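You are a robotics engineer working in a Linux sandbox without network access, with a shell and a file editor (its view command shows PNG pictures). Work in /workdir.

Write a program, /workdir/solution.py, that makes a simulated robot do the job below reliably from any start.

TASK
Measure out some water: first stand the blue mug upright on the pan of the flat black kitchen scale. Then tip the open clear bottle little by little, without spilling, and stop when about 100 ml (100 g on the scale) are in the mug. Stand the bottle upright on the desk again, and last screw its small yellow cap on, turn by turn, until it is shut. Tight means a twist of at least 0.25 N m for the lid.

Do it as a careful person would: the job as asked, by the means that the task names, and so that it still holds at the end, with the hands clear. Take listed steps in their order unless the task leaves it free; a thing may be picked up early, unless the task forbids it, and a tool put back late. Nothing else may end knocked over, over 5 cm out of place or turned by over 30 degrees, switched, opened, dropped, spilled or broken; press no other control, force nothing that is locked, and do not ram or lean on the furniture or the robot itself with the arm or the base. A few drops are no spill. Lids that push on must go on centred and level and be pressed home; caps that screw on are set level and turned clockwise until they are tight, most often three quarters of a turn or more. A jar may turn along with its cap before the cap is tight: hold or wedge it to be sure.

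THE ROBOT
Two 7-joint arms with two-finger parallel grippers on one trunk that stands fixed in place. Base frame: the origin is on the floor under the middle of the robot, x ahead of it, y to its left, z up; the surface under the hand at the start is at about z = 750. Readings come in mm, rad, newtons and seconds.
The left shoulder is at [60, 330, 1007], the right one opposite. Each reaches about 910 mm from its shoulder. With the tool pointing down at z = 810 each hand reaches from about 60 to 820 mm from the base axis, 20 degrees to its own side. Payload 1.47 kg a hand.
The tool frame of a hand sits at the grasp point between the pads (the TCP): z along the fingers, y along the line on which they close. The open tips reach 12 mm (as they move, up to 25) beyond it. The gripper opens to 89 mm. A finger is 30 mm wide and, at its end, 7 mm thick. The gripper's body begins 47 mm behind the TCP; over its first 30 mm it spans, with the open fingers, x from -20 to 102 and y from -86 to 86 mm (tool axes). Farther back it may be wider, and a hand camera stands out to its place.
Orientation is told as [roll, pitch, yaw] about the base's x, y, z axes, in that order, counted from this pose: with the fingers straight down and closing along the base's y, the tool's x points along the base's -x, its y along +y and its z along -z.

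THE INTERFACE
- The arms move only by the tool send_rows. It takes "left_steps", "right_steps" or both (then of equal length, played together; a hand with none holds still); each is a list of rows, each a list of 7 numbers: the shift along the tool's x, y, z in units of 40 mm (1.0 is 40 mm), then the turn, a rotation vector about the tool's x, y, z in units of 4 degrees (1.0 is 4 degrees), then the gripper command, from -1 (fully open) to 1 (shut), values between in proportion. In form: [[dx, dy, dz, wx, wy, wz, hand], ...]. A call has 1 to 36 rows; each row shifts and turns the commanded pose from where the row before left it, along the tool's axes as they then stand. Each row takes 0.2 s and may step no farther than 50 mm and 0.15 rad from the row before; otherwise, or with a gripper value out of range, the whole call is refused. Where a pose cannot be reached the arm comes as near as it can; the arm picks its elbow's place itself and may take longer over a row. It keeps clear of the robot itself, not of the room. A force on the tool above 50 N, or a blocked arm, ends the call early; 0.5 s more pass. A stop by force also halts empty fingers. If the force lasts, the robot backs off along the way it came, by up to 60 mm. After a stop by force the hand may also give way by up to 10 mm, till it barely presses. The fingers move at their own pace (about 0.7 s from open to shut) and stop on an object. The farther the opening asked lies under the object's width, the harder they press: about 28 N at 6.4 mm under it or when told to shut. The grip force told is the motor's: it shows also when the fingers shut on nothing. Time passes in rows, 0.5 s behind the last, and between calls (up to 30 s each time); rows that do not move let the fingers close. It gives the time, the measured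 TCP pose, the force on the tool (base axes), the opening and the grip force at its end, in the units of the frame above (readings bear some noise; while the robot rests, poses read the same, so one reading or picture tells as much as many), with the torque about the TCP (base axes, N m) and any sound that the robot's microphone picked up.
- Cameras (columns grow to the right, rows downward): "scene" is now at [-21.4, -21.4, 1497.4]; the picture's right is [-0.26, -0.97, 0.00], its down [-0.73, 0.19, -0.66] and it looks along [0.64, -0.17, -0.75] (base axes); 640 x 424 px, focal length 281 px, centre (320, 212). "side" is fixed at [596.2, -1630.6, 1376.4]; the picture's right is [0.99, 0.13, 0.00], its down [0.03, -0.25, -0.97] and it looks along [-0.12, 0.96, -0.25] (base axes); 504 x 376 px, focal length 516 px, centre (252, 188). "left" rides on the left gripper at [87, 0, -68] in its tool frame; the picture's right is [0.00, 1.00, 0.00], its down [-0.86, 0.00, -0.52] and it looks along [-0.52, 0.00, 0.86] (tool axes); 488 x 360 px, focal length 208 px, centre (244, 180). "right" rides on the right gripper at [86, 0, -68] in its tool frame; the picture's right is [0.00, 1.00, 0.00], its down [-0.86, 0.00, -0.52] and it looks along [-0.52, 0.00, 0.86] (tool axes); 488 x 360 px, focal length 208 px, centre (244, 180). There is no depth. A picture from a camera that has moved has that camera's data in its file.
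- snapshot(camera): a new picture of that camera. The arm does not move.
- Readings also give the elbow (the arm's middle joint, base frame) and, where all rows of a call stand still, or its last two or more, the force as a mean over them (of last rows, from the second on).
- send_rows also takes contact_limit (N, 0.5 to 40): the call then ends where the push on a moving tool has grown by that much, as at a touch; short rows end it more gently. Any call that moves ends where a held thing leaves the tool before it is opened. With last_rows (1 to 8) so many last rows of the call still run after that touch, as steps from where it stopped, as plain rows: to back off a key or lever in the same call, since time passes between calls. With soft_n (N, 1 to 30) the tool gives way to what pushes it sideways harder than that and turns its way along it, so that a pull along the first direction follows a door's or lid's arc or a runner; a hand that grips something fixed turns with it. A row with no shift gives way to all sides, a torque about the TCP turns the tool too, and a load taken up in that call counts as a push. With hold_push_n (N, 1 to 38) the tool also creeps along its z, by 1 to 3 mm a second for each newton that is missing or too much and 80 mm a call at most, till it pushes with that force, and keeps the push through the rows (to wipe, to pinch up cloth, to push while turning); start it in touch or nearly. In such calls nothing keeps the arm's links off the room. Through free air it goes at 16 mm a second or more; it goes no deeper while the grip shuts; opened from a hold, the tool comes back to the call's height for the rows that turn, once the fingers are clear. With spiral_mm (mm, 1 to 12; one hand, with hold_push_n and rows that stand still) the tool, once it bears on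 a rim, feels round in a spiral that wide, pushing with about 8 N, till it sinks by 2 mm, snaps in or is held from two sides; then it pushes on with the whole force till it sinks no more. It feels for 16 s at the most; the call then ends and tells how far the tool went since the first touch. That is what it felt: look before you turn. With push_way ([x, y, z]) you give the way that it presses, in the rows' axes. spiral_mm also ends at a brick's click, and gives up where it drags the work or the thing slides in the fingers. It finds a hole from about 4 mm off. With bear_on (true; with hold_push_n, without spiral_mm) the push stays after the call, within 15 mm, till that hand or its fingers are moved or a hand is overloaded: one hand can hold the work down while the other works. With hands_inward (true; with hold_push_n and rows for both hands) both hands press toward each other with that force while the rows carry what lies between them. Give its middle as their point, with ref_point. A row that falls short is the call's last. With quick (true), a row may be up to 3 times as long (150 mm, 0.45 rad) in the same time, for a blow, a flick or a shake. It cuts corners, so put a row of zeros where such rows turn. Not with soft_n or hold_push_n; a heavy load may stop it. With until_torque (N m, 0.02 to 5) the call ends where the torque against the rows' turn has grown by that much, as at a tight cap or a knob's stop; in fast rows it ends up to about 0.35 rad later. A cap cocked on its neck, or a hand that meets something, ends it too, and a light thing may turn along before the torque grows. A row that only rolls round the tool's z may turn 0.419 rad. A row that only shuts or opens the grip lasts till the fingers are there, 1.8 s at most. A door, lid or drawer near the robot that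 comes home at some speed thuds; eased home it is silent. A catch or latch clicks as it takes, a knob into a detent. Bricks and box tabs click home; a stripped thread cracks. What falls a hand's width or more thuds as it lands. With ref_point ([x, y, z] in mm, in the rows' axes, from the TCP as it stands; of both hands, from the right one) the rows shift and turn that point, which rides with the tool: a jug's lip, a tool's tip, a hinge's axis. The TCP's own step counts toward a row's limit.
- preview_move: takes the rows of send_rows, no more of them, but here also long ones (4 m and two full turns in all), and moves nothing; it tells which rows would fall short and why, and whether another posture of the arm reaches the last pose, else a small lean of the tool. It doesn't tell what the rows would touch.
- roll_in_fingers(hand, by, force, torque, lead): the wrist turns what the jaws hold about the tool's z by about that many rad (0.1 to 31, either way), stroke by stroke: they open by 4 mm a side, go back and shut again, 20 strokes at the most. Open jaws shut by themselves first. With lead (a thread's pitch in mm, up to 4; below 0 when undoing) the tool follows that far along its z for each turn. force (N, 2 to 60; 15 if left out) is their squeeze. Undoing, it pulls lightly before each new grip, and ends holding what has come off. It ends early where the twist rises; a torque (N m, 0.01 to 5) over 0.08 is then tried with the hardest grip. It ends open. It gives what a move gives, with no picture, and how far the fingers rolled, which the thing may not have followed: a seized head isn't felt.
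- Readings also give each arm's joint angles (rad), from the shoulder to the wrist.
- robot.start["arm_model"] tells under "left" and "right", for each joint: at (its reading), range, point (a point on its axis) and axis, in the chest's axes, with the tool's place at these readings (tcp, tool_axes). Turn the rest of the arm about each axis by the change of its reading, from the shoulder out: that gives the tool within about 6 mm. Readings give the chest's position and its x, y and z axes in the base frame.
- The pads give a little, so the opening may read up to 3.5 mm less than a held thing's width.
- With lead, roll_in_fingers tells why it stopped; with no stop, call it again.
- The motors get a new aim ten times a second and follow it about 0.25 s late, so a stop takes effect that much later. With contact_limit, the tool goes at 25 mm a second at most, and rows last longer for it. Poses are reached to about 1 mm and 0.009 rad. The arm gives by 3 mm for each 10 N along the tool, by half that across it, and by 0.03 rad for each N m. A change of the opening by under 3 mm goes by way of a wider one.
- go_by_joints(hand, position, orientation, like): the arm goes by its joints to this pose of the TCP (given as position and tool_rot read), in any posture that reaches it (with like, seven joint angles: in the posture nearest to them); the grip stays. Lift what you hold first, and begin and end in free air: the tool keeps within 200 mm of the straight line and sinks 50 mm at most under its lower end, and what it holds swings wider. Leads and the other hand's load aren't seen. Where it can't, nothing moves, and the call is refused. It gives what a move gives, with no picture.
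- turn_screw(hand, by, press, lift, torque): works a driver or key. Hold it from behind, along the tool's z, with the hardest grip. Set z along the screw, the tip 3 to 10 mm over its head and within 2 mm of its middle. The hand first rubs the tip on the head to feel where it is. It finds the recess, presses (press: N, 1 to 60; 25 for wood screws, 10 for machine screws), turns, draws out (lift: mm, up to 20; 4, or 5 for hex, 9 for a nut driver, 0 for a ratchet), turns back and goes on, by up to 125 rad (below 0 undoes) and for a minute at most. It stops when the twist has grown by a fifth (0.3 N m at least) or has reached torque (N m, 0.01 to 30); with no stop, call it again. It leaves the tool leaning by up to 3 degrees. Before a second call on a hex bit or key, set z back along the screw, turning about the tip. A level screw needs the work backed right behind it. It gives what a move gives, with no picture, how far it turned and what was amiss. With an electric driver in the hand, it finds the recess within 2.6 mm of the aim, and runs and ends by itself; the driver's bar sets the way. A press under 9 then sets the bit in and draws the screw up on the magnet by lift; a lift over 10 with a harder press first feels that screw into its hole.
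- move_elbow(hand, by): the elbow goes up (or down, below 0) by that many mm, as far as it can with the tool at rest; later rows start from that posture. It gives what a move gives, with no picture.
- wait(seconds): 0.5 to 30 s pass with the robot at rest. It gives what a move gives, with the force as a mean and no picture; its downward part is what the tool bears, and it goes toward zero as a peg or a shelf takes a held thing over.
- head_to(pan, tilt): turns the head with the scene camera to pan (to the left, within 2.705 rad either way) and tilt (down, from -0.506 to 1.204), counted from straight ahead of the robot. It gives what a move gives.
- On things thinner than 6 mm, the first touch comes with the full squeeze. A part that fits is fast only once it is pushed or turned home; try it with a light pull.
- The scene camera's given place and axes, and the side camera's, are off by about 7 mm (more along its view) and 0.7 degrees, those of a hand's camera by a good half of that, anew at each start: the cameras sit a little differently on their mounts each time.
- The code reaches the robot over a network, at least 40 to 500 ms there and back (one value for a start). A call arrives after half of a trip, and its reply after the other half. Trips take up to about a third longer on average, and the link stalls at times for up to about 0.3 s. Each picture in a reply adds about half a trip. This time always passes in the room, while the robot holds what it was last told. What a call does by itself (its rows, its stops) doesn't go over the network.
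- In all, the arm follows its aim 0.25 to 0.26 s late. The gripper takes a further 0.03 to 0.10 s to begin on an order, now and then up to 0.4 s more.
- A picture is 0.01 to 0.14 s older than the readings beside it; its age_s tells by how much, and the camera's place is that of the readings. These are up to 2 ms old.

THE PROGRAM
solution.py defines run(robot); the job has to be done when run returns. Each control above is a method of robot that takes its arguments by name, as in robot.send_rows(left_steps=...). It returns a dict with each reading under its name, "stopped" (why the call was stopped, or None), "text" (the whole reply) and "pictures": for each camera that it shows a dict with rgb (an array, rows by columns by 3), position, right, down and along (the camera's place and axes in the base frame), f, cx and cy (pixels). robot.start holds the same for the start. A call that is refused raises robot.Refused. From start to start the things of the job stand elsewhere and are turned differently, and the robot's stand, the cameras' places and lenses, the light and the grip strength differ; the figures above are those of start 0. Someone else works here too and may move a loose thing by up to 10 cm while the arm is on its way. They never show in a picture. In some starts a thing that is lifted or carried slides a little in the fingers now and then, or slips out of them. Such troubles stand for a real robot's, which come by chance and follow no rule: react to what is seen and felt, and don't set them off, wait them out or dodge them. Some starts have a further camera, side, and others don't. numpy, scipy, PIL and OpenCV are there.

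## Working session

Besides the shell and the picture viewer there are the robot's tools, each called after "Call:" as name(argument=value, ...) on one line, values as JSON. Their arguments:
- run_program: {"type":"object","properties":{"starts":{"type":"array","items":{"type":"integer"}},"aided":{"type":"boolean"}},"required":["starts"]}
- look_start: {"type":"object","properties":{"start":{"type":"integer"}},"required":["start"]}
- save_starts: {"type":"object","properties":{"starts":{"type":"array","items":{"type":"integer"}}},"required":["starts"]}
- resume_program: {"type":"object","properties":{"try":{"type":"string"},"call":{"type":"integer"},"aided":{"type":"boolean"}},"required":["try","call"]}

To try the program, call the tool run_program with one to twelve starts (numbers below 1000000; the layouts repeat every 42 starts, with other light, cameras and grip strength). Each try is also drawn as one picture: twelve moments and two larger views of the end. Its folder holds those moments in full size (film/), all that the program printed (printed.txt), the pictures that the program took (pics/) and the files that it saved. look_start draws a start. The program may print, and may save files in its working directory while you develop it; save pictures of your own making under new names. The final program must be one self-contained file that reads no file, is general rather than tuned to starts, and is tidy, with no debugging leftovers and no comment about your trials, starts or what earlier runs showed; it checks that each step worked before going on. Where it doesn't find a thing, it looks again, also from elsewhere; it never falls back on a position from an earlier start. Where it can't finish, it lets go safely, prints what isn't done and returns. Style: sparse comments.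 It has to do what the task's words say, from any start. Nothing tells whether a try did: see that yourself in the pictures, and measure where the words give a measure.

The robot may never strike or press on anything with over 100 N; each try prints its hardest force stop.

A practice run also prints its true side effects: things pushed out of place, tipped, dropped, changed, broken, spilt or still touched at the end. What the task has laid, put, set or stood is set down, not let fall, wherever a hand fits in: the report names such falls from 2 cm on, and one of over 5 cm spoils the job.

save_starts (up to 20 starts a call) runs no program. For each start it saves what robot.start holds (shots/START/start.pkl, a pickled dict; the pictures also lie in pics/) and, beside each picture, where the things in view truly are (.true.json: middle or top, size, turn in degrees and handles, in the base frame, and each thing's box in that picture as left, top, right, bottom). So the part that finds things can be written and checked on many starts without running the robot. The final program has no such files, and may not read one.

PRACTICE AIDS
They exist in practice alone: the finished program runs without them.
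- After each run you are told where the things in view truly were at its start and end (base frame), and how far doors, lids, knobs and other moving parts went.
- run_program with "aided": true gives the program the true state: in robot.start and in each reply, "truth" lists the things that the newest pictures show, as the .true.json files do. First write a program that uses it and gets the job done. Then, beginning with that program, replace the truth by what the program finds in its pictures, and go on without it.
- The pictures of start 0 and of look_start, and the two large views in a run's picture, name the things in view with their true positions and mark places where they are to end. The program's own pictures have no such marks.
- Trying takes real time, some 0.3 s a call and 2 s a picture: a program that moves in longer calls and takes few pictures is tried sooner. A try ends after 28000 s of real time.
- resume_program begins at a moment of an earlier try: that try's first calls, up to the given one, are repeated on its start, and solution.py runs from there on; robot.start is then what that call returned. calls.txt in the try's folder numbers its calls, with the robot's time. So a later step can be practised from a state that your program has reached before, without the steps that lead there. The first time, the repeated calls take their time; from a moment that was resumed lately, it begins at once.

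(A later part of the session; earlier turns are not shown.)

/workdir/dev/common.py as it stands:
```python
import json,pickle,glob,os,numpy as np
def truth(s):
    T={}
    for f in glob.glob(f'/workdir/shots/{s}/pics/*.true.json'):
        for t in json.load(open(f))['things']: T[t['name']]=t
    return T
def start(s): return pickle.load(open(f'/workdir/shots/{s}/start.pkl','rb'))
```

View /workdir/dev/m.png

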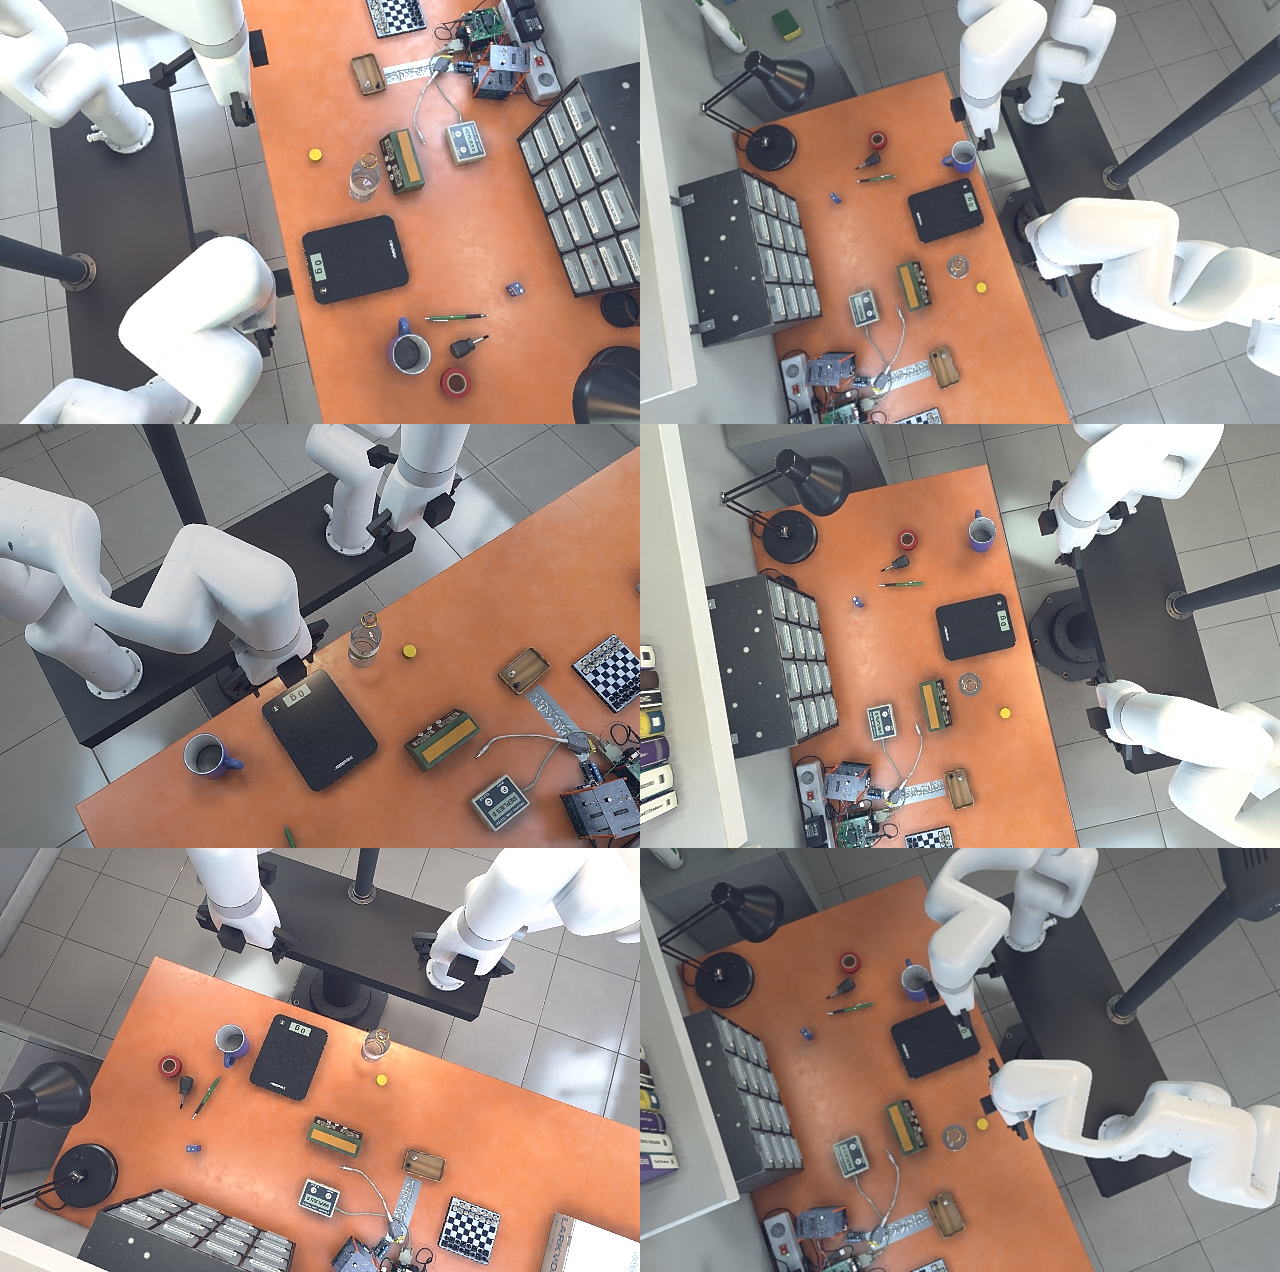

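```bash
cd /workdir/dev; python3 -c "
from common import *
from PIL import Image
ims=[start(s)['pictures'][c]['rgb'] for s in (5,17,20) for c in ('right','left','side')]
ims=[i[:360,:488] for i in ims]
Image.fromarray(np.vstack([np.hstack(ims[i:i+3]) for i in (0,3,6)])).save('m.png')
for s in range(60):
    T=truth(s)
    for k in T:
        if k not in truth(0): print(s,T[k],T['orange desk']['centre'])
"
```

```text
5 {'name': 'pen', 'centre': [620.0, -200.0, 755.0], 'size': [142.0, 12.0, 10.0], 'yaw': -10.0, 'tilt': 0, 'foot_top_z': [750.0, 760.0], 'box': [90, 190, 102, 228]} [667.0, 430.0, 375.0]
6 {'name': 'clock lever', 'centre': [658.0, 130.0, 800.0], 'handles': [[658.0, 177.0, 807.0], [658.0, 82.0, 801.0]], 'moves': 'turns', 'axis': [1.0, 0.0, 0.0], 'pivot': [658.0, 130.0, 797.0], 'now': 3.5, 'shut_open': [-4.0, 4.0], 'box': [179, 217, 233, 228]} [717.0, 380.0, 375.0]
6 {'name': 'chess clock', 'centre': [645.0, 130.0, 773.0], 'size': [144.0, 70.0, 46.0], 'yaw': -90.0, 'tilt': 0, 'foot_top_z': [750.0, 796.0], 'box': [175, 193, 238, 227]} [717.0, 380.0, 375.0]
6 {'name': 'spare white queen', 'centre': [622.0, 355.0, 765.0], 'size': [12.0, 12.0, 22.0], 'yaw': -90.0, 'tilt': 0, 'foot_top_z': [754.0, 775.0]} [717.0, 380.0, 375.0]
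6 {'name': 'spare black queen', 'centre': [647.0, 347.0, 765.0], 'size': [12.0, 12.0, 22.0], 'yaw': -90.0, 'tilt': 0, 'foot_top_z': [754.0, 775.0]} [717.0, 380.0, 375.0]
6 {'name': 'wooden piece tray', 'centre': [632.0, 385.0, 757.0], 'size': [110.0, 65.0, 14.0], 'yaw': -86.0, 'tilt': 0, 'foot_top_z': [750.0, 764.0], 'box': [289, 188, 337, 214]} [717.0, 380.0, 375.0]
12 {'name': 'clock lever', 'centre': [608.0, 80.0, 800.0], 'handles': [[608.0, 127.0, 807.0], [608.0, 32.0, 801.0]], 'moves': 'turns', 'axis': [1.0, 0.0, 0.0], 'pivot': [608.0, 80.0, 797.0], 'now': 3.5, 'shut_open': [-4.0, 4.0], 'box': [212, 201, 262, 211]} [667.0, 330.0, 375.0]
12 {'name': 'chess clock', 'centre': [595.0, 80.0, 773.0], 'size': [144.0, 70.0, 46.0], 'yaw': -90.0, 'tilt': 0, 'foot_top_z': [750.0, 796.0], 'box': [207, 179, 266, 211]} [667.0, 330.0, 375.0]
14 {'name': 'clock lever', 'centre': [608.0, 130.0, 800.0], 'handles': [[608.0, 177.0, 807.0], [608.0, 82.0, 801.0]], 'moves': 'turns', 'axis': [1.0, 0.0, 0.0], 'pivot': [608.0, 130.0, 797.0], 'now': 3.5, 'shut_open': [-4.0, 4.0], 'box': [208, 200, 255, 210]} [667.0, 380.0, 375.0]
14 {'name': 'pen', 'centre': [620.0, -250.0, 755.0], 'size': [142.0, 12.0, 10.0], 'yaw': -10.0, 'tilt': 0, 'foot_top_z': [750.0, 760.0], 'box': [93, 176, 105, 216]} [667.0, 380.0, 375.0]
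20 {'name': 'clock lever', 'centre': [608.0, 80.0, 800.0], 'handles': [[608.0, 127.0, 807.0], [608.0, 32.0, 801.0]], 'moves': 'turns', 'axis': [1.0, 0.0, 0.0], 'pivot': [608.0, 80.0, 797.0], 'now': 3.5, 'shut_open': [-4.0, 4.0], 'box': [192, 208, 243, 219]} [667.0, 330.0, 375.0]
20 {'name': 'chess clock', 'centre': [595.0, 80.0, 773.0], 'size': [144.0, 70.0, 46.0], 'yaw': -90.0, 'tilt': 0, 'foot_top_z': [750.0, 796.0], 'box': [187, 185, 248, 218]} [667.0, 330.0, 375.0]
22 {'name': 'clock lever', 'centre': [658.0, 130.0, 800.0], 'handles': [[658.0, 177.0, 807.0], [658.0, 82.0, 801.0]], 'moves': 'turns', 'axis': [1.0, 0.0, 0.0], 'pivot': [658.0, 130.0, 797.0], 'now': 3.5, 'shut_open': [-4.0, 4.0], 'box': [213, 230, 263, 241]} [717.0, 380.0, 375.0]
22 {'name': 'chess clock', 'centre': [645.0, 130.0, 773.0], 'size': [144.0, 70.0, 46.0], 'yaw': -90.0, 'tilt': 0, 'foot_top_z': [750.0, 796.0], 'box': [209, 208, 268, 240]} [717.0, 380.0, 375.0]
28 {'name': 'clock lever', 'centre': [608.0, 130.0, 800.0], 'handles': [[608.0, 177.0, 807.0], [608.0, 82.0, 801.0]], 'moves': 'turns', 'axis': [1.0, 0.0, 0.0], 'pivot': [608.0, 130.0, 797.0], 'now': 3.5, 'shut_open': [-4.0, 4.0], 'box': [194, 218, 245, 229]} [666.0, 380.0, 375.0]
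28 {'name': 'chess clock', 'centre': [595.0, 130.0, 773.0], 'size': [144.0, 70.0, 46.0], 'yaw': -90.0, 'tilt': 0, 'foot_top_z': [750.0, 796.0], 'box': [190, 196, 249, 228]} [666.0, 380.0, 375.0]
29 {'name': 'clock lever', 'centre': [608.0, 130.0, 800.0], 'handles': [[608.0, 177.0, 807.0], [608.0, 82.0, 801.0]], 'moves': 'turns', 'axis': [1.0, 0.0, 0.0], 'pivot': [608.0, 130.0, 797.0], 'now': 3.5, 'shut_open': [-4.0, 4.0], 'box': [213, 217, 256, 228]} [667.0, 380.0, 375.0]
29 {'name': 'chess clock', 'centre': [595.0, 130.0, 773.0], 'size': [144.0, 70.0, 46.0], 'yaw': -90.0, 'tilt': 0, 'foot_top_z': [750.0, 796.0], 'box': [199, 193, 261, 227]} [667.0, 380.0, 375.0]
29 {'name': 'spare white queen', 'centre': [572.0, 355.0, 765.0], 'size': [12.0, 12.0, 22.0], 'yaw': -90.0, 'tilt': 0, 'foot_top_z': [754.0, 775.0]} [667.0, 380.0, 375.0]
31 {'name': 'clock lever', 'centre': [658.0, 130.0, 800.0], 'handles': [[658.0, 177.0, 807.0], [658.0, 82.0, 801.0]], 'moves': 'turns', 'axis': [1.0, 0.0, 0.0], 'pivot': [658.0, 130.0, 797.0], 'now': 3.5, 'shut_open': [-4.0, 4.0], 'box': [200, 233, 250, 243]} [717.0, 380.0, 375.0]
31 {'name': 'chess clock', 'centre': [645.0, 130.0, 773.0], 'size': [144.0, 70.0, 46.0], 'yaw': -90.0, 'tilt': 0, 'foot_top_z': [750.0, 796.0], 'box': [197, 210, 254, 242]} [717.0, 380.0, 375.0]
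32 {'name': 'clock lever', 'centre': [608.0, 180.0, 800.0], 'handles': [[608.0, 227.0, 807.0], [608.0, 132.0, 801.0]], 'moves': 'turns', 'axis': [1.0, 0.0, 0.0], 'pivot': [608.0, 180.0, 797.0], 'now': 3.5, 'shut_open': [-4.0, 4.0], 'box': [163, 201, 215, 212]} [667.0, 430.0, 375.0]
32 {'name': 'spare white queen', 'centre': [572.0, 405.0, 765.0], 'size': [12.0, 12.0, 22.0], 'yaw': -90.0, 'tilt': 0, 'foot_top_z': [754.0, 775.0]} [667.0, 430.0, 375.0]
32 {'name': 'spare black queen', 'centre': [597.0, 397.0, 765.0], 'size': [12.0, 12.0, 22.0], 'yaw': -90.0, 'tilt': 0, 'foot_top_z': [754.0, 775.0]} [667.0, 430.0, 375.0]
32 {'name': 'chess clock', 'centre': [595.0, 180.0, 773.0], 'size': [144.0, 70.0, 46.0], 'yaw': -90.0, 'tilt': 0, 'foot_top_z': [750.0, 796.0], 'box': [158, 178, 222, 211]} [667.0, 430.0, 375.0]
32 {'name': 'wooden piece tray', 'centre': [582.0, 435.0, 757.0], 'size': [110.0, 65.0, 14.0], 'yaw': -86.0, 'tilt': 0, 'foot_top_z': [750.0, 764.0], 'box': [271, 174, 317, 200]} [667.0, 430.0, 375.0]
42 {'name': 'clock lever', 'centre': [658.0, 130.0, 800.0], 'handles': [[658.0, 177.0, 807.0], [658.0, 82.0, 801.0]], 'moves': 'turns', 'axis': [1.0, 0.0, 0.0], 'pivot': [658.0, 130.0, 797.0], 'now': 3.5, 'shut_open': [-4.0, 4.0], 'box': [178, 217, 230, 228]} [717.0, 380.0, 375.0]
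42 {'name': 'chess clock', 'centre': [645.0, 130.0, 773.0], 'size': [144.0, 70.0, 46.0], 'yaw': -90.0, 'tilt': 0, 'foot_top_z': [750.0, 796.0], 'box': [173, 194, 235, 227]} [717.0, 380.0, 375.0]
42 {'name': 'wooden piece tray', 'centre': [632.0, 385.0, 757.0], 'size': [110.0, 65.0, 14.0], 'yaw': -86.0, 'tilt': 0, 'foot_top_z': [750.0, 764.0], 'box': [286, 189, 333, 215]} [717.0, 380.0, 375.0]
47 {'name': 'clock lever', 'centre': [608.0, 180.0, 800.0], 'handles': [[608.0, 227.0, 807.0], [608.0, 132.0, 801.0]], 'moves': 'turns', 'axis': [1.0, 0.0, 0.0], 'pivot': [608.0, 180.0, 797.0], 'now': 3.5, 'shut_open': [-4.0, 4.0], 'box': [181, 203, 231, 214]} [666.0, 430.0, 375.0]
51 {'name': 'clock lever', 'centre': [658.0, 180.0, 800.0], 'handles': [[658.0, 227.0, 807.0], [658.0, 132.0, 801.0]], 'moves': 'turns', 'axis': [1.0, 0.0, 0.0], 'pivot': [658.0, 180.0, 797.0], 'now': 3.5, 'shut_open': [-4.0, 4.0], 'box': [186, 221, 238, 231]} [717.0, 430.0, 375.0]
51 {'name': 'chess clock', 'centre': [645.0, 180.0, 773.0], 'size': [144.0, 70.0, 46.0], 'yaw': -90.0, 'tilt': 0, 'foot_top_z': [750.0, 796.0], 'box': [182, 198, 242, 230]} [717.0, 430.0, 375.0]
52 {'name': 'clock lever', 'centre': [658.0, 80.0, 800.0], 'handles': [[658.0, 127.0, 807.0], [658.0, 32.0, 801.0]], 'moves': 'turns', 'axis': [1.0, 0.0, 0.0], 'pivot': [658.0, 80.0, 797.0], 'now': 3.5, 'shut_open': [-4.0, 4.0], 'box': [201, 229, 243, 240]} [717.0, 330.0, 375.0]
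52 {'name': 'chess clock', 'centre': [645.0, 80.0, 773.0], 'size': [144.0, 70.0, 46.0], 'yaw': -90.0, 'tilt': 0, 'foot_top_z': [750.0, 796.0], 'box': [189, 206, 247, 238]} [717.0, 330.0, 375.0]
54 {'name': 'clock lever', 'centre': [608.0, 80.0, 800.0], 'handles': [[608.0, 127.0, 807.0], [608.0, 32.0, 801.0]], 'moves': 'turns', 'axis': [1.0, 0.0, 0.0], 'pivot': [608.0, 80.0, 797.0], 'now': 3.5, 'shut_open': [-4.0, 4.0], 'box': [209, 203, 260, 213]} [667.0, 330.0, 375.0]
54 {'name': 'chess clock', 'centre': [595.0, 80.0, 773.0], 'size': [144.0, 70.0, 46.0], 'yaw': -90.0, 'tilt': 0, 'foot_top_z': [750.0, 796.0], 'box': [205, 181, 264, 213]} [667.0, 330.0, 375.0]
56 {'name': 'clock lever', 'centre': [608.0, 130.0, 800.0], 'handles': [[608.0, 177.0, 807.0], [608.0, 82.0, 801.0]], 'moves': 'turns', 'axis': [1.0, 0.0, 0.0], 'pivot': [608.0, 130.0, 797.0], 'now': 3.5, 'shut_open': [-4.0, 4.0], 'box': [199, 212, 248, 224]} [667.0, 380.0, 375.0]
56 {'name': 'chess clock', 'centre': [595.0, 130.0, 773.0], 'size': [144.0, 70.0, 46.0], 'yaw': -90.0, 'tilt': 0, 'foot_top_z': [750.0, 796.0], 'box': [193, 190, 252, 223]} [667.0, 380.0, 375.0]
```

View /workdir/dev/m.png

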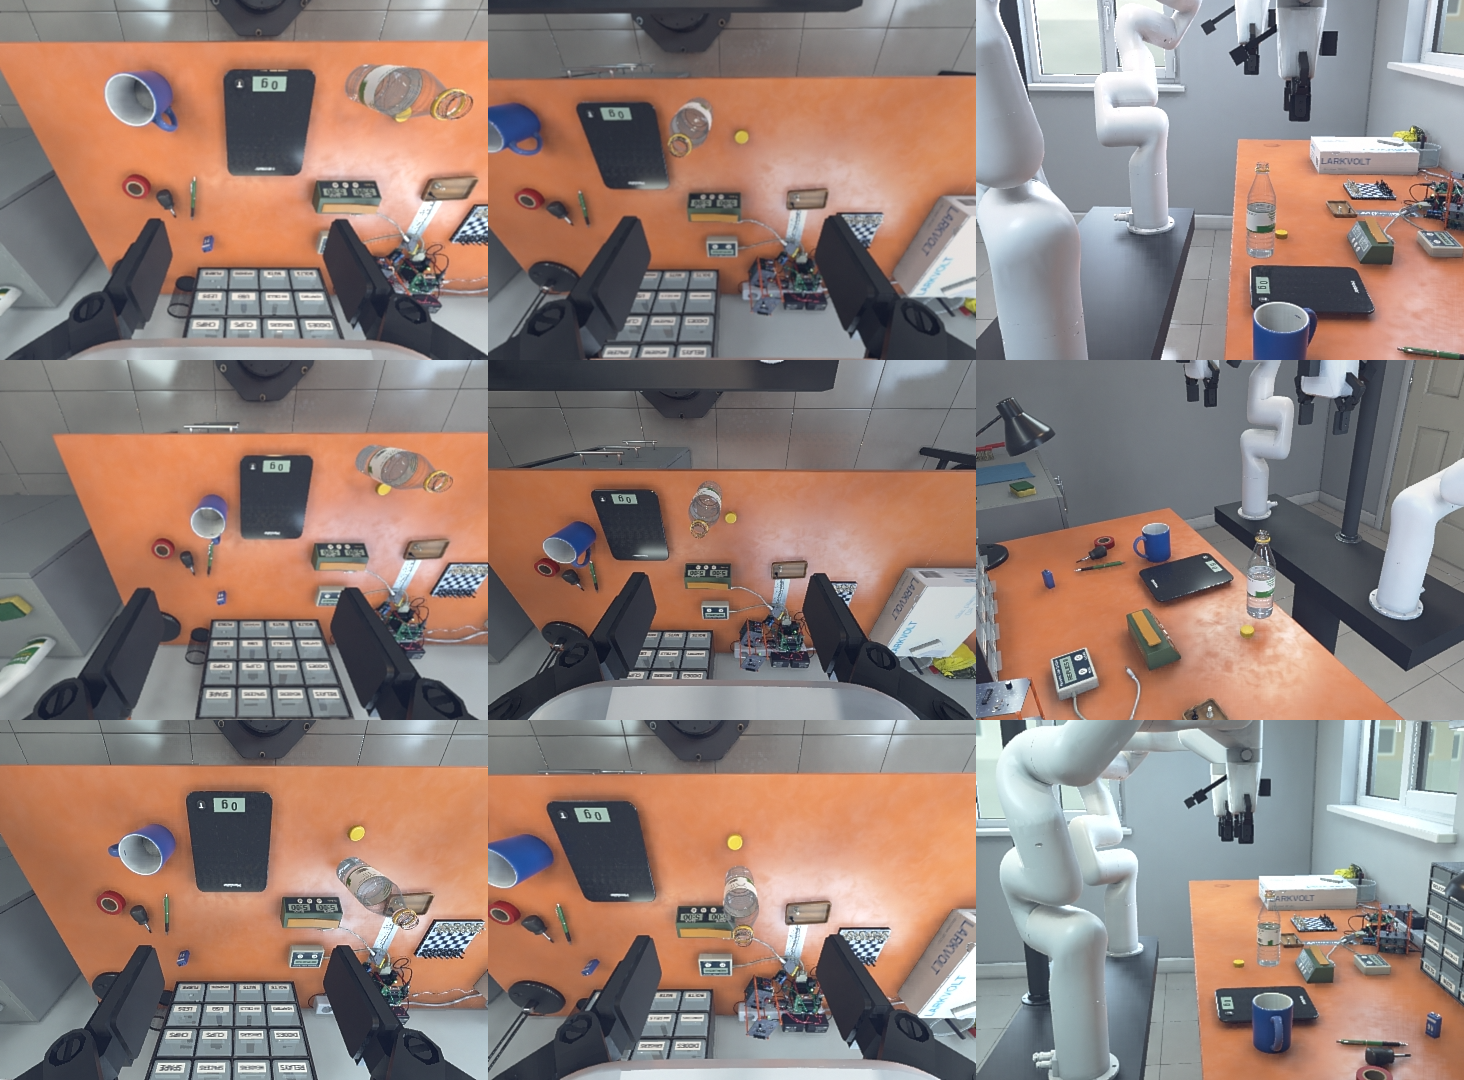

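```bash
cd /workdir/dev; python3 -c "
from common import *
R0=np.diag([-1,1,-1.])
for s in range(0,60,2):
    d=start(s); o=[s]
    for h in ('left','right'):
        p=d['pictures'][h]
        o+=[np.round(R0@(p['position']-d[h+'_position'])),np.round(R0@p['along'],2),p['f'],p['rgb'].shape[:2]]
    print(*o, d['arm_model']['left']['point'][0], d['chest position'])
from PIL import Image
def crop(s,c,b,k):
    im=Image.fromarray(start(s)['pictures'][c]['rgb']).crop(b); return np.array(im.resize((im.width*k,im.height*k),Image.BICUBIC))
a=crop(5,'side',(240,150,340,280),6); b=crop(5,'right',(340,30,488,160),6)
c=crop(20,'right',(90,55,338,185),6)
Image.fromarray(np.vstack([np.hstack([a,b]),c])).save('m.png')
"
```

```text
0 [ 86.   1. -68.] [-0.52 -0.    0.86] 207.6 (360, 488) [ 86.   0. -68.] [-0.52 -0.    0.86] 207.6 (360, 488) [60.0, 330.0, 0.0] [-0.0, 0.0, 1007.3]
2 [ 87.   1. -68.] [-0.52  0.    0.86] 207.6 (360, 488) [ 86.   0. -68.] [-0.52  0.    0.86] 207.6 (360, 488) [60.0, 330.0, 0.0] [0.1, -0.1, 1007.1]
4 [ 86.  -0. -68.] [-0.52 -0.    0.86] 207.6 (360, 488) [ 87.   0. -68.] [-0.52 -0.    0.86] 207.6 (360, 488) [60.0, 330.0, 0.0] [0.2, 0.0, 1007.1]
6 [ 87.   0. -68.] [-0.52  0.    0.86] 207.6 (360, 488) [ 87.  -0. -68.] [-0.52 -0.    0.86] 207.6 (360, 488) [60.0, 330.0, 0.0] [0.0, -0.2, 1007.1]
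8 [ 85.  -1. -68.] [-0.52  0.    0.86] 207.6 (360, 488) [ 86.   0. -68.] [-0.52  0.    0.86] 207.6 (360, 488) [60.0, 330.0, 0.0] [-0.1, -0.1, 1007.1]
10 [ 86.  -1. -68.] [-0.52  0.    0.86] 207.6 (360, 488) [ 86.   0. -68.] [-0.52  0.    0.86] 207.6 (360, 488) [60.0, 330.0, 0.0] [-0.0, -0.2, 1007.1]
12 [ 87.  -0. -68.] [-0.52  0.    0.86] 207.6 (360, 488) [ 87.  -0. -68.] [-0.52  0.    0.86] 207.6 (360, 488) [60.0, 330.0, 0.0] [-0.0, 0.2, 1007.0]
14 [ 87.   1. -68.] [-0.52  0.    0.86] 207.6 (360, 488) [ 87.   0. -68.] [-0.52  0.    0.86] 207.6 (360, 488) [60.0, 330.0, 0.0] [0.1, -0.0, 1007.0]
16 [ 87.   1. -68.] [-0.52 -0.    0.86] 207.6 (360, 488) [ 87.   0. -68.] [-0.52 -0.    0.86] 207.6 (360, 488) [60.0, 330.0, 0.0] [0.0, 0.1, 1006.9]
18 [ 86.  -1. -68.] [-0.52  0.    0.86] 207.6 (360, 488) [ 86.   0. -68.] [-0.52  0.    0.86] 207.6 (360, 488) [60.0, 330.0, 0.0] [-0.1, 0.1, 1007.1]
20 [ 86.  -1. -68.] [-0.52  0.    0.86] 207.6 (360, 488) [ 87.   0. -68.] [-0.52  0.    0.86] 207.6 (360, 488) [60.0, 330.0, 0.0] [-0.0, -0.1, 1006.9]
22 [ 85.  -0. -68.] [-0.52  0.    0.86] 207.6 (360, 488) [ 86.   0. -68.] [-0.52  0.    0.86] 207.6 (360, 488) [60.0, 330.0, 0.0] [0.2, -0.0, 1007.0]
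24 [ 87.  -1. -68.] [-0.52  0.    0.86] 207.6 (360, 488) [ 86.  -0. -68.] [-0.52  0.    0.86] 207.6 (360, 488) [60.0, 330.0, 0.0] [-0.1, -0.1, 1007.0]
26 [ 88.   0. -68.] [-0.52 -0.    0.86] 207.6 (360, 488) [ 87.  -0. -68.] [-0.52 -0.    0.86] 207.6 (360, 488) [60.0, 330.0, 0.0] [-0.1, 0.2, 1006.8]
28 [ 86.   0. -66.] [-0.52  0.    0.86] 207.6 (360, 488) [ 87.  -0. -68.] [-0.52  0.    0.86] 207.6 (360, 488) [60.0, 330.0, 0.0] [0.0, -0.1, 1006.8]
30 [ 86.  -0. -68.] [-0.52  0.    0.86] 207.6 (360, 488) [ 86.  -0. -68.] [-0.52 -0.    0.86] 207.6 (360, 488) [60.0, 330.0, 0.0] [0.0, -0.0, 1007.1]
32 [ 86.   0. -68.] [-0.52 -0.    0.85] 207.6 (360, 488) [ 86.   0. -68.] [-0.52 -0.    0.86] 207.6 (360, 488) [60.0, 330.0, 0.0] [0.1, 0.1, 1006.9]
34 [ 86.   0. -68.] [-0.52  0.    0.86] 207.6 (360, 488) [ 86.   0. -68.] [-0.52  0.    0.86] 207.6 (360, 488) [60.0, 330.0, 0.0] [0.1, 0.2, 1006.9]
36 [ 85.  -1. -68.] [-0.52  0.    0.86] 207.6 (360, 488) [ 86.   0. -68.] [-0.52  0.    0.86] 207.6 (360, 488) [60.0, 330.0, 0.0] [0.0, 0.2, 1006.9]
38 [ 86.  -1. -68.] [-0.52 -0.    0.86] 207.6 (360, 488) [ 86.   0. -68.] [-0.52 -0.    0.86] 207.6 (360, 488) [60.0, 330.0, 0.0] [0.0, -0.2, 1007.0]
40 [ 86.   0. -68.] [-0.52  0.    0.85] 207.6 (360, 488) [ 86.  -0. -68.] [-0.52  0.    0.86] 207.6 (360, 488) [60.0, 330.0, 0.0] [-0.1, -0.1, 1006.9]
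42 [ 88.  -1. -68.] [-0.52  0.    0.86] 207.6 (360, 488) [ 87.  -0. -68.] [-0.52  0.    0.86] 207.6 (360, 488) [60.0, 330.0, 0.0] [-0.2, 0.1, 1006.8]
44 [ 87.   1. -68.] [-0.52 -0.    0.86] 207.6 (360, 488) [ 87.  -0. -68.] [-0.52  0.    0.86] 207.6 (360, 488) [60.0, 330.0, 0.0] [-0.2, 0.1, 1007.0]
46 [ 86.  -1. -68.] [-0.52 -0.    0.86] 207.6 (360, 488) [ 86.  -0. -68.] [-0.52 -0.    0.86] 207.6 (360, 488) [60.0, 330.0, 0.0] [-0.0, -0.1, 1007.0]
48 [ 86.  -1. -68.] [-0.52 -0.    0.86] 207.6 (360, 488) [ 87.  -0. -68.] [-0.52 -0.    0.86] 207.6 (360, 488) [60.0, 330.0, 0.0] [0.1, -0.0, 1007.1]
50 [ 86.  -1. -68.] [-0.52 -0.    0.86] 207.6 (360, 488) [ 86.   0. -68.] [-0.52 -0.    0.86] 207.6 (360, 488) [60.0, 330.0, 0.0] [-0.1, 0.0, 1007.1]
52 [ 88.   1. -68.] [-0.52 -0.    0.86] 207.6 (360, 488) [ 87.   0. -68.] [-0.52 -0.    0.86] 207.6 (360, 488) [60.0, 330.0, 0.0] [0.1, 0.1, 1006.9]
54 [ 87.   0. -68.] [-0.52 -0.    0.86] 207.6 (360, 488) [ 87.   0. -68.] [-0.52 -0.    0.86] 207.6 (360, 488) [60.0, 330.0, 0.0] [0.0, -0.0, 1006.9]
56 [ 87.  -1. -68.] [-0.52  0.    0.86] 207.6 (360, 488) [ 86.  -0. -68.] [-0.52  0.    0.86] 207.6 (360, 488) [60.0, 330.0, 0.0] [0.0, 0.2, 1007.2]
58 [ 87.   1. -68.] [-0.52 -0.    0.86] 207.6 (360, 488) [ 87.   0. -68.] [-0.52 -0.    0.86] 207.6 (360, 488) [60.0, 330.0, 0.0] [-0.1, 0.1, 1007.1]
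```

View /workdir/dev/m.png

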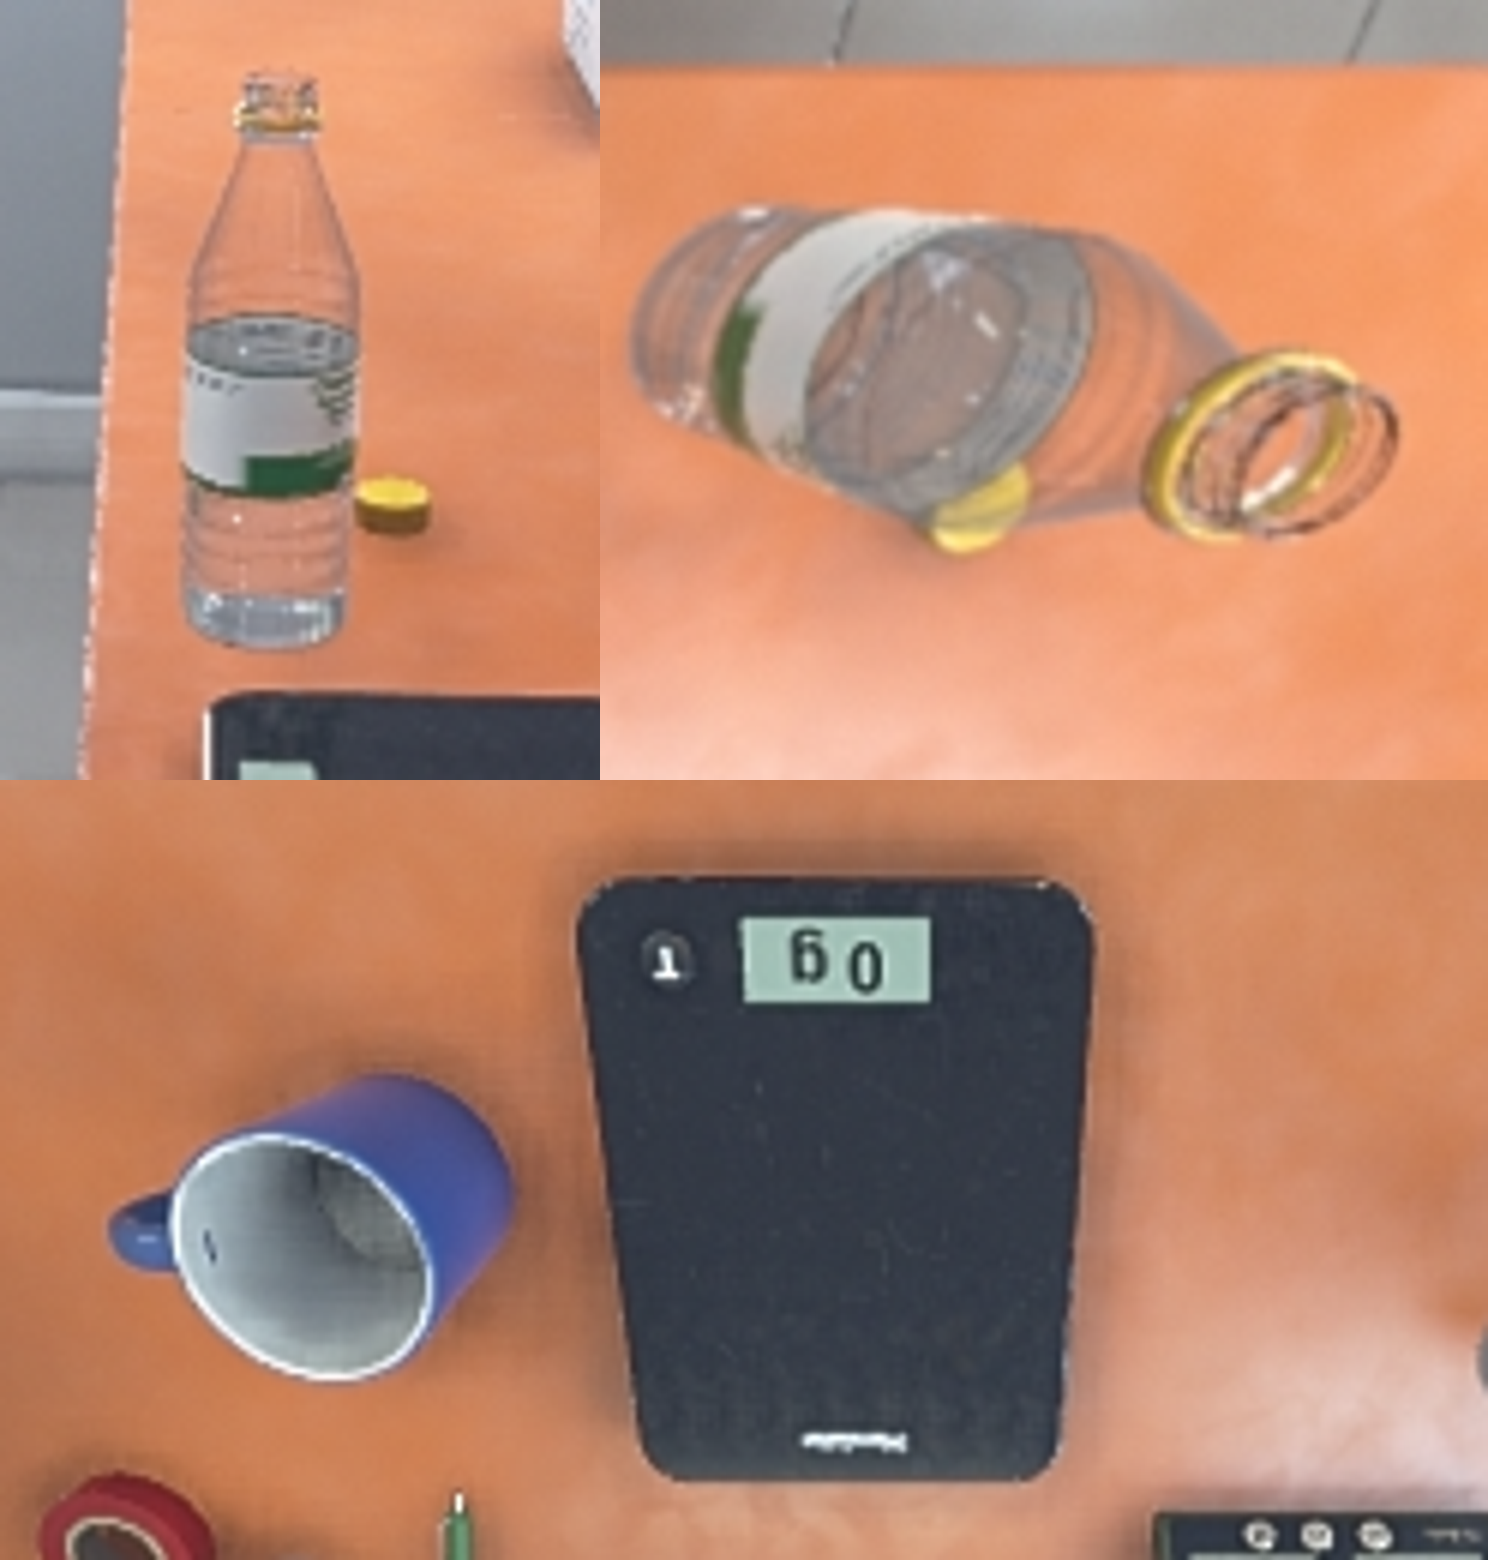

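```bash
cd /workdir; cat > solution.py <<'E'
import numpy as np, pickle, time
from scipy.spatial.transform import Rotation as Rot
R0=np.diag([-1.,1,-1])
def pose(r,h):
    return np.array(r[h+'_position'],float), Rot.from_euler('xyz',r[h+'_tool_rot']).as_matrix()@R0
def down(yaw,pitch=0): return Rot.from_euler('yz',[pitch,yaw],degrees=True).as_matrix()@R0
def run(robot):
    S={'r':robot.start}; log=[]
    print([a for a in dir(robot) if not a.startswith('_')])
    def move(h,p,R,g=-1,show=False):
        p0,Ra=pose(S['r'],h); p=np.array(p,float)
        w=Rot.from_matrix(Ra.T@R).as_rotvec()
        n=int(max(1,np.ceil(np.linalg.norm(p-p0)/30),np.ceil(np.linalg.norm(w)/0.13)))
        rows=[];Rc=Ra
        for i in range(n):
            rows.append([*(Rc.T@(p-p0)/n/40),*(np.degrees(w/n)/4),g]); Rc=Rc@Rot.from_rotvec(w/n).as_matrix()
        rows=[[float(x) for x in r] for r in rows]
        if show: print(robot.preview_move(**{h+'_steps':rows}))
        t=time.time()
        r=S['r']=robot.send_rows(**{h+'_steps':rows})
        p1,R1=pose(r,h)
        print(h,r['clock'],'err',np.round(p1-p,1),np.round(Rot.from_matrix(R1@R.T).as_rotvec(),3),r['stopped'],list(r['pictures']),r[h+'_joint angles'],round(time.time()-t,1))
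        if show: print(r['text'], list(r))
    def snap(c):
        t=time.time()
        r=robot.snapshot(camera=c)
        if not log: print(r['text'],list(r),time.time()-t)
        log.append((c,dict(r),{k:v for k,v in S['r'].items() if k!='pictures'}))
    move('left',[350,350,1150],down(0),show=True)
    for p,R in (([420,-200,1050],down(0)),([450,-200,1000],down(-60)),([420,-150,1000],down(-120)),([400,-200,1000],down(-180)),([420,-250,950],down(-90,-20)),([450,-150,950],down(0,25))):
        move('right',p,R); snap('right')
    r=robot.wait(seconds=2); print(r['text'])
    move('right',[350,-350,1150],down(0))
    for p,R in (([420,200,1080],down(0)),([450,200,1050],down(60)),([420,150,1050],down(120)),([400,200,1050],down(180)),([420,250,1020],down(90,-20)),([450,250,1020],down(0,25))):
        move('left',p,R); snap('left')
    move('left',[400,150,1050],down(0))
    move('right',[400,-250,1100],down(-90))
    move('right',[400,-150,1100],down(-90,90))
    snap('right'); snap('side'); snap('scene')
    move('left',[400,150,950],down(0))
    snap('right')
    move('left',[400,150,950],down(90))
    snap('right')
    move('left',[400,150,950],down(90),g=0.3)
    r=robot.wait(seconds=1); print(r['left_opening'])
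    snap('right')
    pickle.dump(log,open('log.pkl','wb'))
E
```

```text
(no output)
```

Call:
run_program(starts=[0], aided=true)

```text
start 0: the program ran to its end; ended at 63 s after 41 calls; force stops 0; side effects: none; picture: runs/004_start0/film.png
truly, at the start (base frame, mm): mug middle [411.0, -317.0, 797.0], turned -129.0 degrees; kitchen scale pan top [498.0, -70.0, 768.0], turned -90.0 degrees; water bottle middle [540.0, 103.0, 856.0], turned -88.0 degrees; orange desk middle [717.0, 380.0, 375.0], turned -90.0 degrees; kitchen scale tare button middle [394.0, -125.0, 769.0], slid to -0.0 (shut 0.0, open 2.0); kitchen scale middle [480.0, -70.0, 759.0], turned -90.0 degrees; lid middle [450.0, 200.0, 756.0], turned -90.0 degrees
truly, at the end (base frame, mm): mug middle [411.0, -317.0, 797.0], turned -129.0 degrees; kitchen scale pan top [498.0, -70.0, 768.0], turned -90.0 degrees; water bottle middle [540.0, 103.0, 856.0], turned -88.0 degrees; orange desk middle [717.0, 380.0, 375.0], turned -90.0 degrees; lid middle [450.0, 200.0, 756.0], turned -90.0 degrees; clock start and pause key middle [615.0, 148.0, 767.0], slid to -0.0 (shut 0.0, open 2.0); clock plus one minute key middle [615.0, 124.0, 767.0], slid to -0.0 (shut 0.0, open 2.0); clock lever middle [658.0, 130.0, 800.0], turned to 3.5 degrees (shut -4.0, open 4.0); kitchen scale middle [480.0, -70.0, 759.0], turned -90.0 degrees; chess clock middle [645.0, 130.0, 773.0], turned -90.0 degrees; kitchen scale tare button middle [394.0, -125.0, 769.0], slid to -0.0 (shut 0.0, open 2.0); spare white queen middle [622.0, 355.0, 765.0], turned -90.0 degrees; spare black queen middle [647.0, 347.0, 765.0], turned -90.0 degrees; white jack plug middle [715.0, 186.0, 754.0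], turned 9.0 degrees; wooden piece tray middle [632.0, 385.0, 757.0], turned -86.0 degrees; white serial lead middle [737.0, 272.0, 755.0]
truly, parts that move: kitchen scale tare button slides from 0 (shut) to 2 (open) mm: -0 at the start, -0 to -0 on the way, -0 at the end; clock lever turns from -4 (shut) to 4 (open) degrees: 3.5 at the start, 3.5 to 3.5 on the way, 3.5 at the end; clock reset key slides from 0 (shut) to 2 (open) mm: -0 at the start, -0 to -0 on the way, -0 at the end; clock plus one minute key slides from 0 (shut) to 2 (open) mm: -0 at the start, -0 to -0 on the way, -0 at the end; clock start and pause key slides from 0 (shut) to 2 (open) mm: -0 at the start, -0 to -0 on the way, -0 at the end; tester ping key slides from 0 (shut) to 2 (open) mm: -0 at the start, -0 to -0 on the way, -0 at the end
.387, 1.222, -0.979] 4.0
right 20.1 err [ 0.1 -1.  -1.6] [-0.001 -0.003 -0.005] None [] [0.747, 0.234, -0.44, 1.806, 0.222, 1.545, -2.894] 5.2
clock: 23.1
left_position: [348.7, 351.3, 1150.6]
left_tool_rot: [0.0, 0.0, 0.0]
left_ft_force: [0.2, -0.1, -0.3]
left_mean force: [0.11, -0.16, -0.06]
left_torque: [0.0, -0.01, 0.0]
left_opening: 89.0
left_gripper_force: 0.1
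left_joint angles: [0.988, -0.799, -0.572, 2.009, -0.414, 1.824, -2.684]
left_elbow: [-17.9, 495.4, 1241.2]
right_position: [450.1, -151.0, 948.5]
right_tool_rot: [-0.001, 0.433, -0.005]
right_ft_force: [0.1, -0.3, 0.3]
right_mean force: [-0.03, -0.14, -0.03]
right_torque: [-0.02, -0.01, -0.02]
right_opening: 88.9
right_gripper_force: 0.0
right_joint angles: [0.747, 0.234, -0.44, 1.805, 0.222, 1.545, -2.894]
right_elbow: [160.1, -269.8, 1279.1]
chest position: [-0.0, 0.0, 1007.3]
chest axes: [[1.0, 0.0, 0.0], [0.0, 1.0, 0.0], [0.0, 0.0, 1.0]]
head pan, tilt: [-0.26, 0.853]
right 26.8 err [-1.1  3.9  2.1] [-0.003 -0.007  0.002] None [] [0.618, -0.668, -0.396, 2.026, -0.25, 1.733, -2.885] 4.9
left 28.9 err [ 2.3  0.4 -1.3] [-0.     0.002  0.002] None [] [1.18, -0.426, -0.667, 2.033, -0.26, 1.456, -2.552] 2.7
left 31.7 err [-0.9 -1.9  1.2] [ 0.002 -0.001 -0.007] None [] [0.979, -0.283, -0.569, 2.042, -0.157, 1.342, -1.637] 3.8
left 34.7 err [ 0.6  0.3 -0.8] [-0.003  0.001  0.004] None [] [0.902, -0.283, -0.386, 2.072, -0.105, 1.332, -0.489] 2.8
left 37.5 err [-0.2  0.5 -0.9] [ 0.    -0.004  0.002] None [] [0.714, -0.414, -0.286, 2.192, -0.119, 1.347, 0.478] 1.9
left 41.1 err [-0.3 -0.3  0.2] [ 0.002  0.006 -0.005] None [] [0.859, -0.291, -0.386, 2.164, -0.417, 1.44, -0.984] 2.6
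left 45.0 err [ 0.9 -0.1  0.2] [-0.01  -0.003  0.005] None [] [0.932, 0.14, -0.834, 1.747, 0.148, 1.733, -3.067] 2.6
left 46.8 err [ 0.8 -1.1  0.7] [ 0.007  0.002 -0.005] None [] [1.084, -0.361, -0.499, 2.112, -0.18, 1.36, -2.494] 1.3
right 50.1 err [ 0.8 -1.1 -1.5] [ 0.     0.005 -0.005] None [] [0.318, -0.426, -0.07, 2.073, -0.028, 1.496, -1.311] 2.4
right 53.5 err [-0.9 -0.3  0.2] [ 0.001 -0.007  0.004] None [] [0.625, -0.386, -0.768, 2.525, 1.297, 1.494, -2.224] 3.1
left 55.9 err [0.7 1.3 0.8] [ 0.007 -0.002  0.002] None [] [1.061, -0.307, -0.534, 2.36, -0.185, 1.059, -2.501] 1.2
left 59.5 err [-1.8 -0.4 -2.1] [-0.003 -0.     0.003] None [] [0.813, -0.281, -0.305, 2.375, -0.094, 1.035, -0.998] 2.6
left 60.8 err [ 0.5 -0.2  0.4] [-0.003 -0.002  0.   ] None [] [0.813, -0.279, -0.307, 2.367, -0.094, 1.04, -1.007] 0.8
30.4
```

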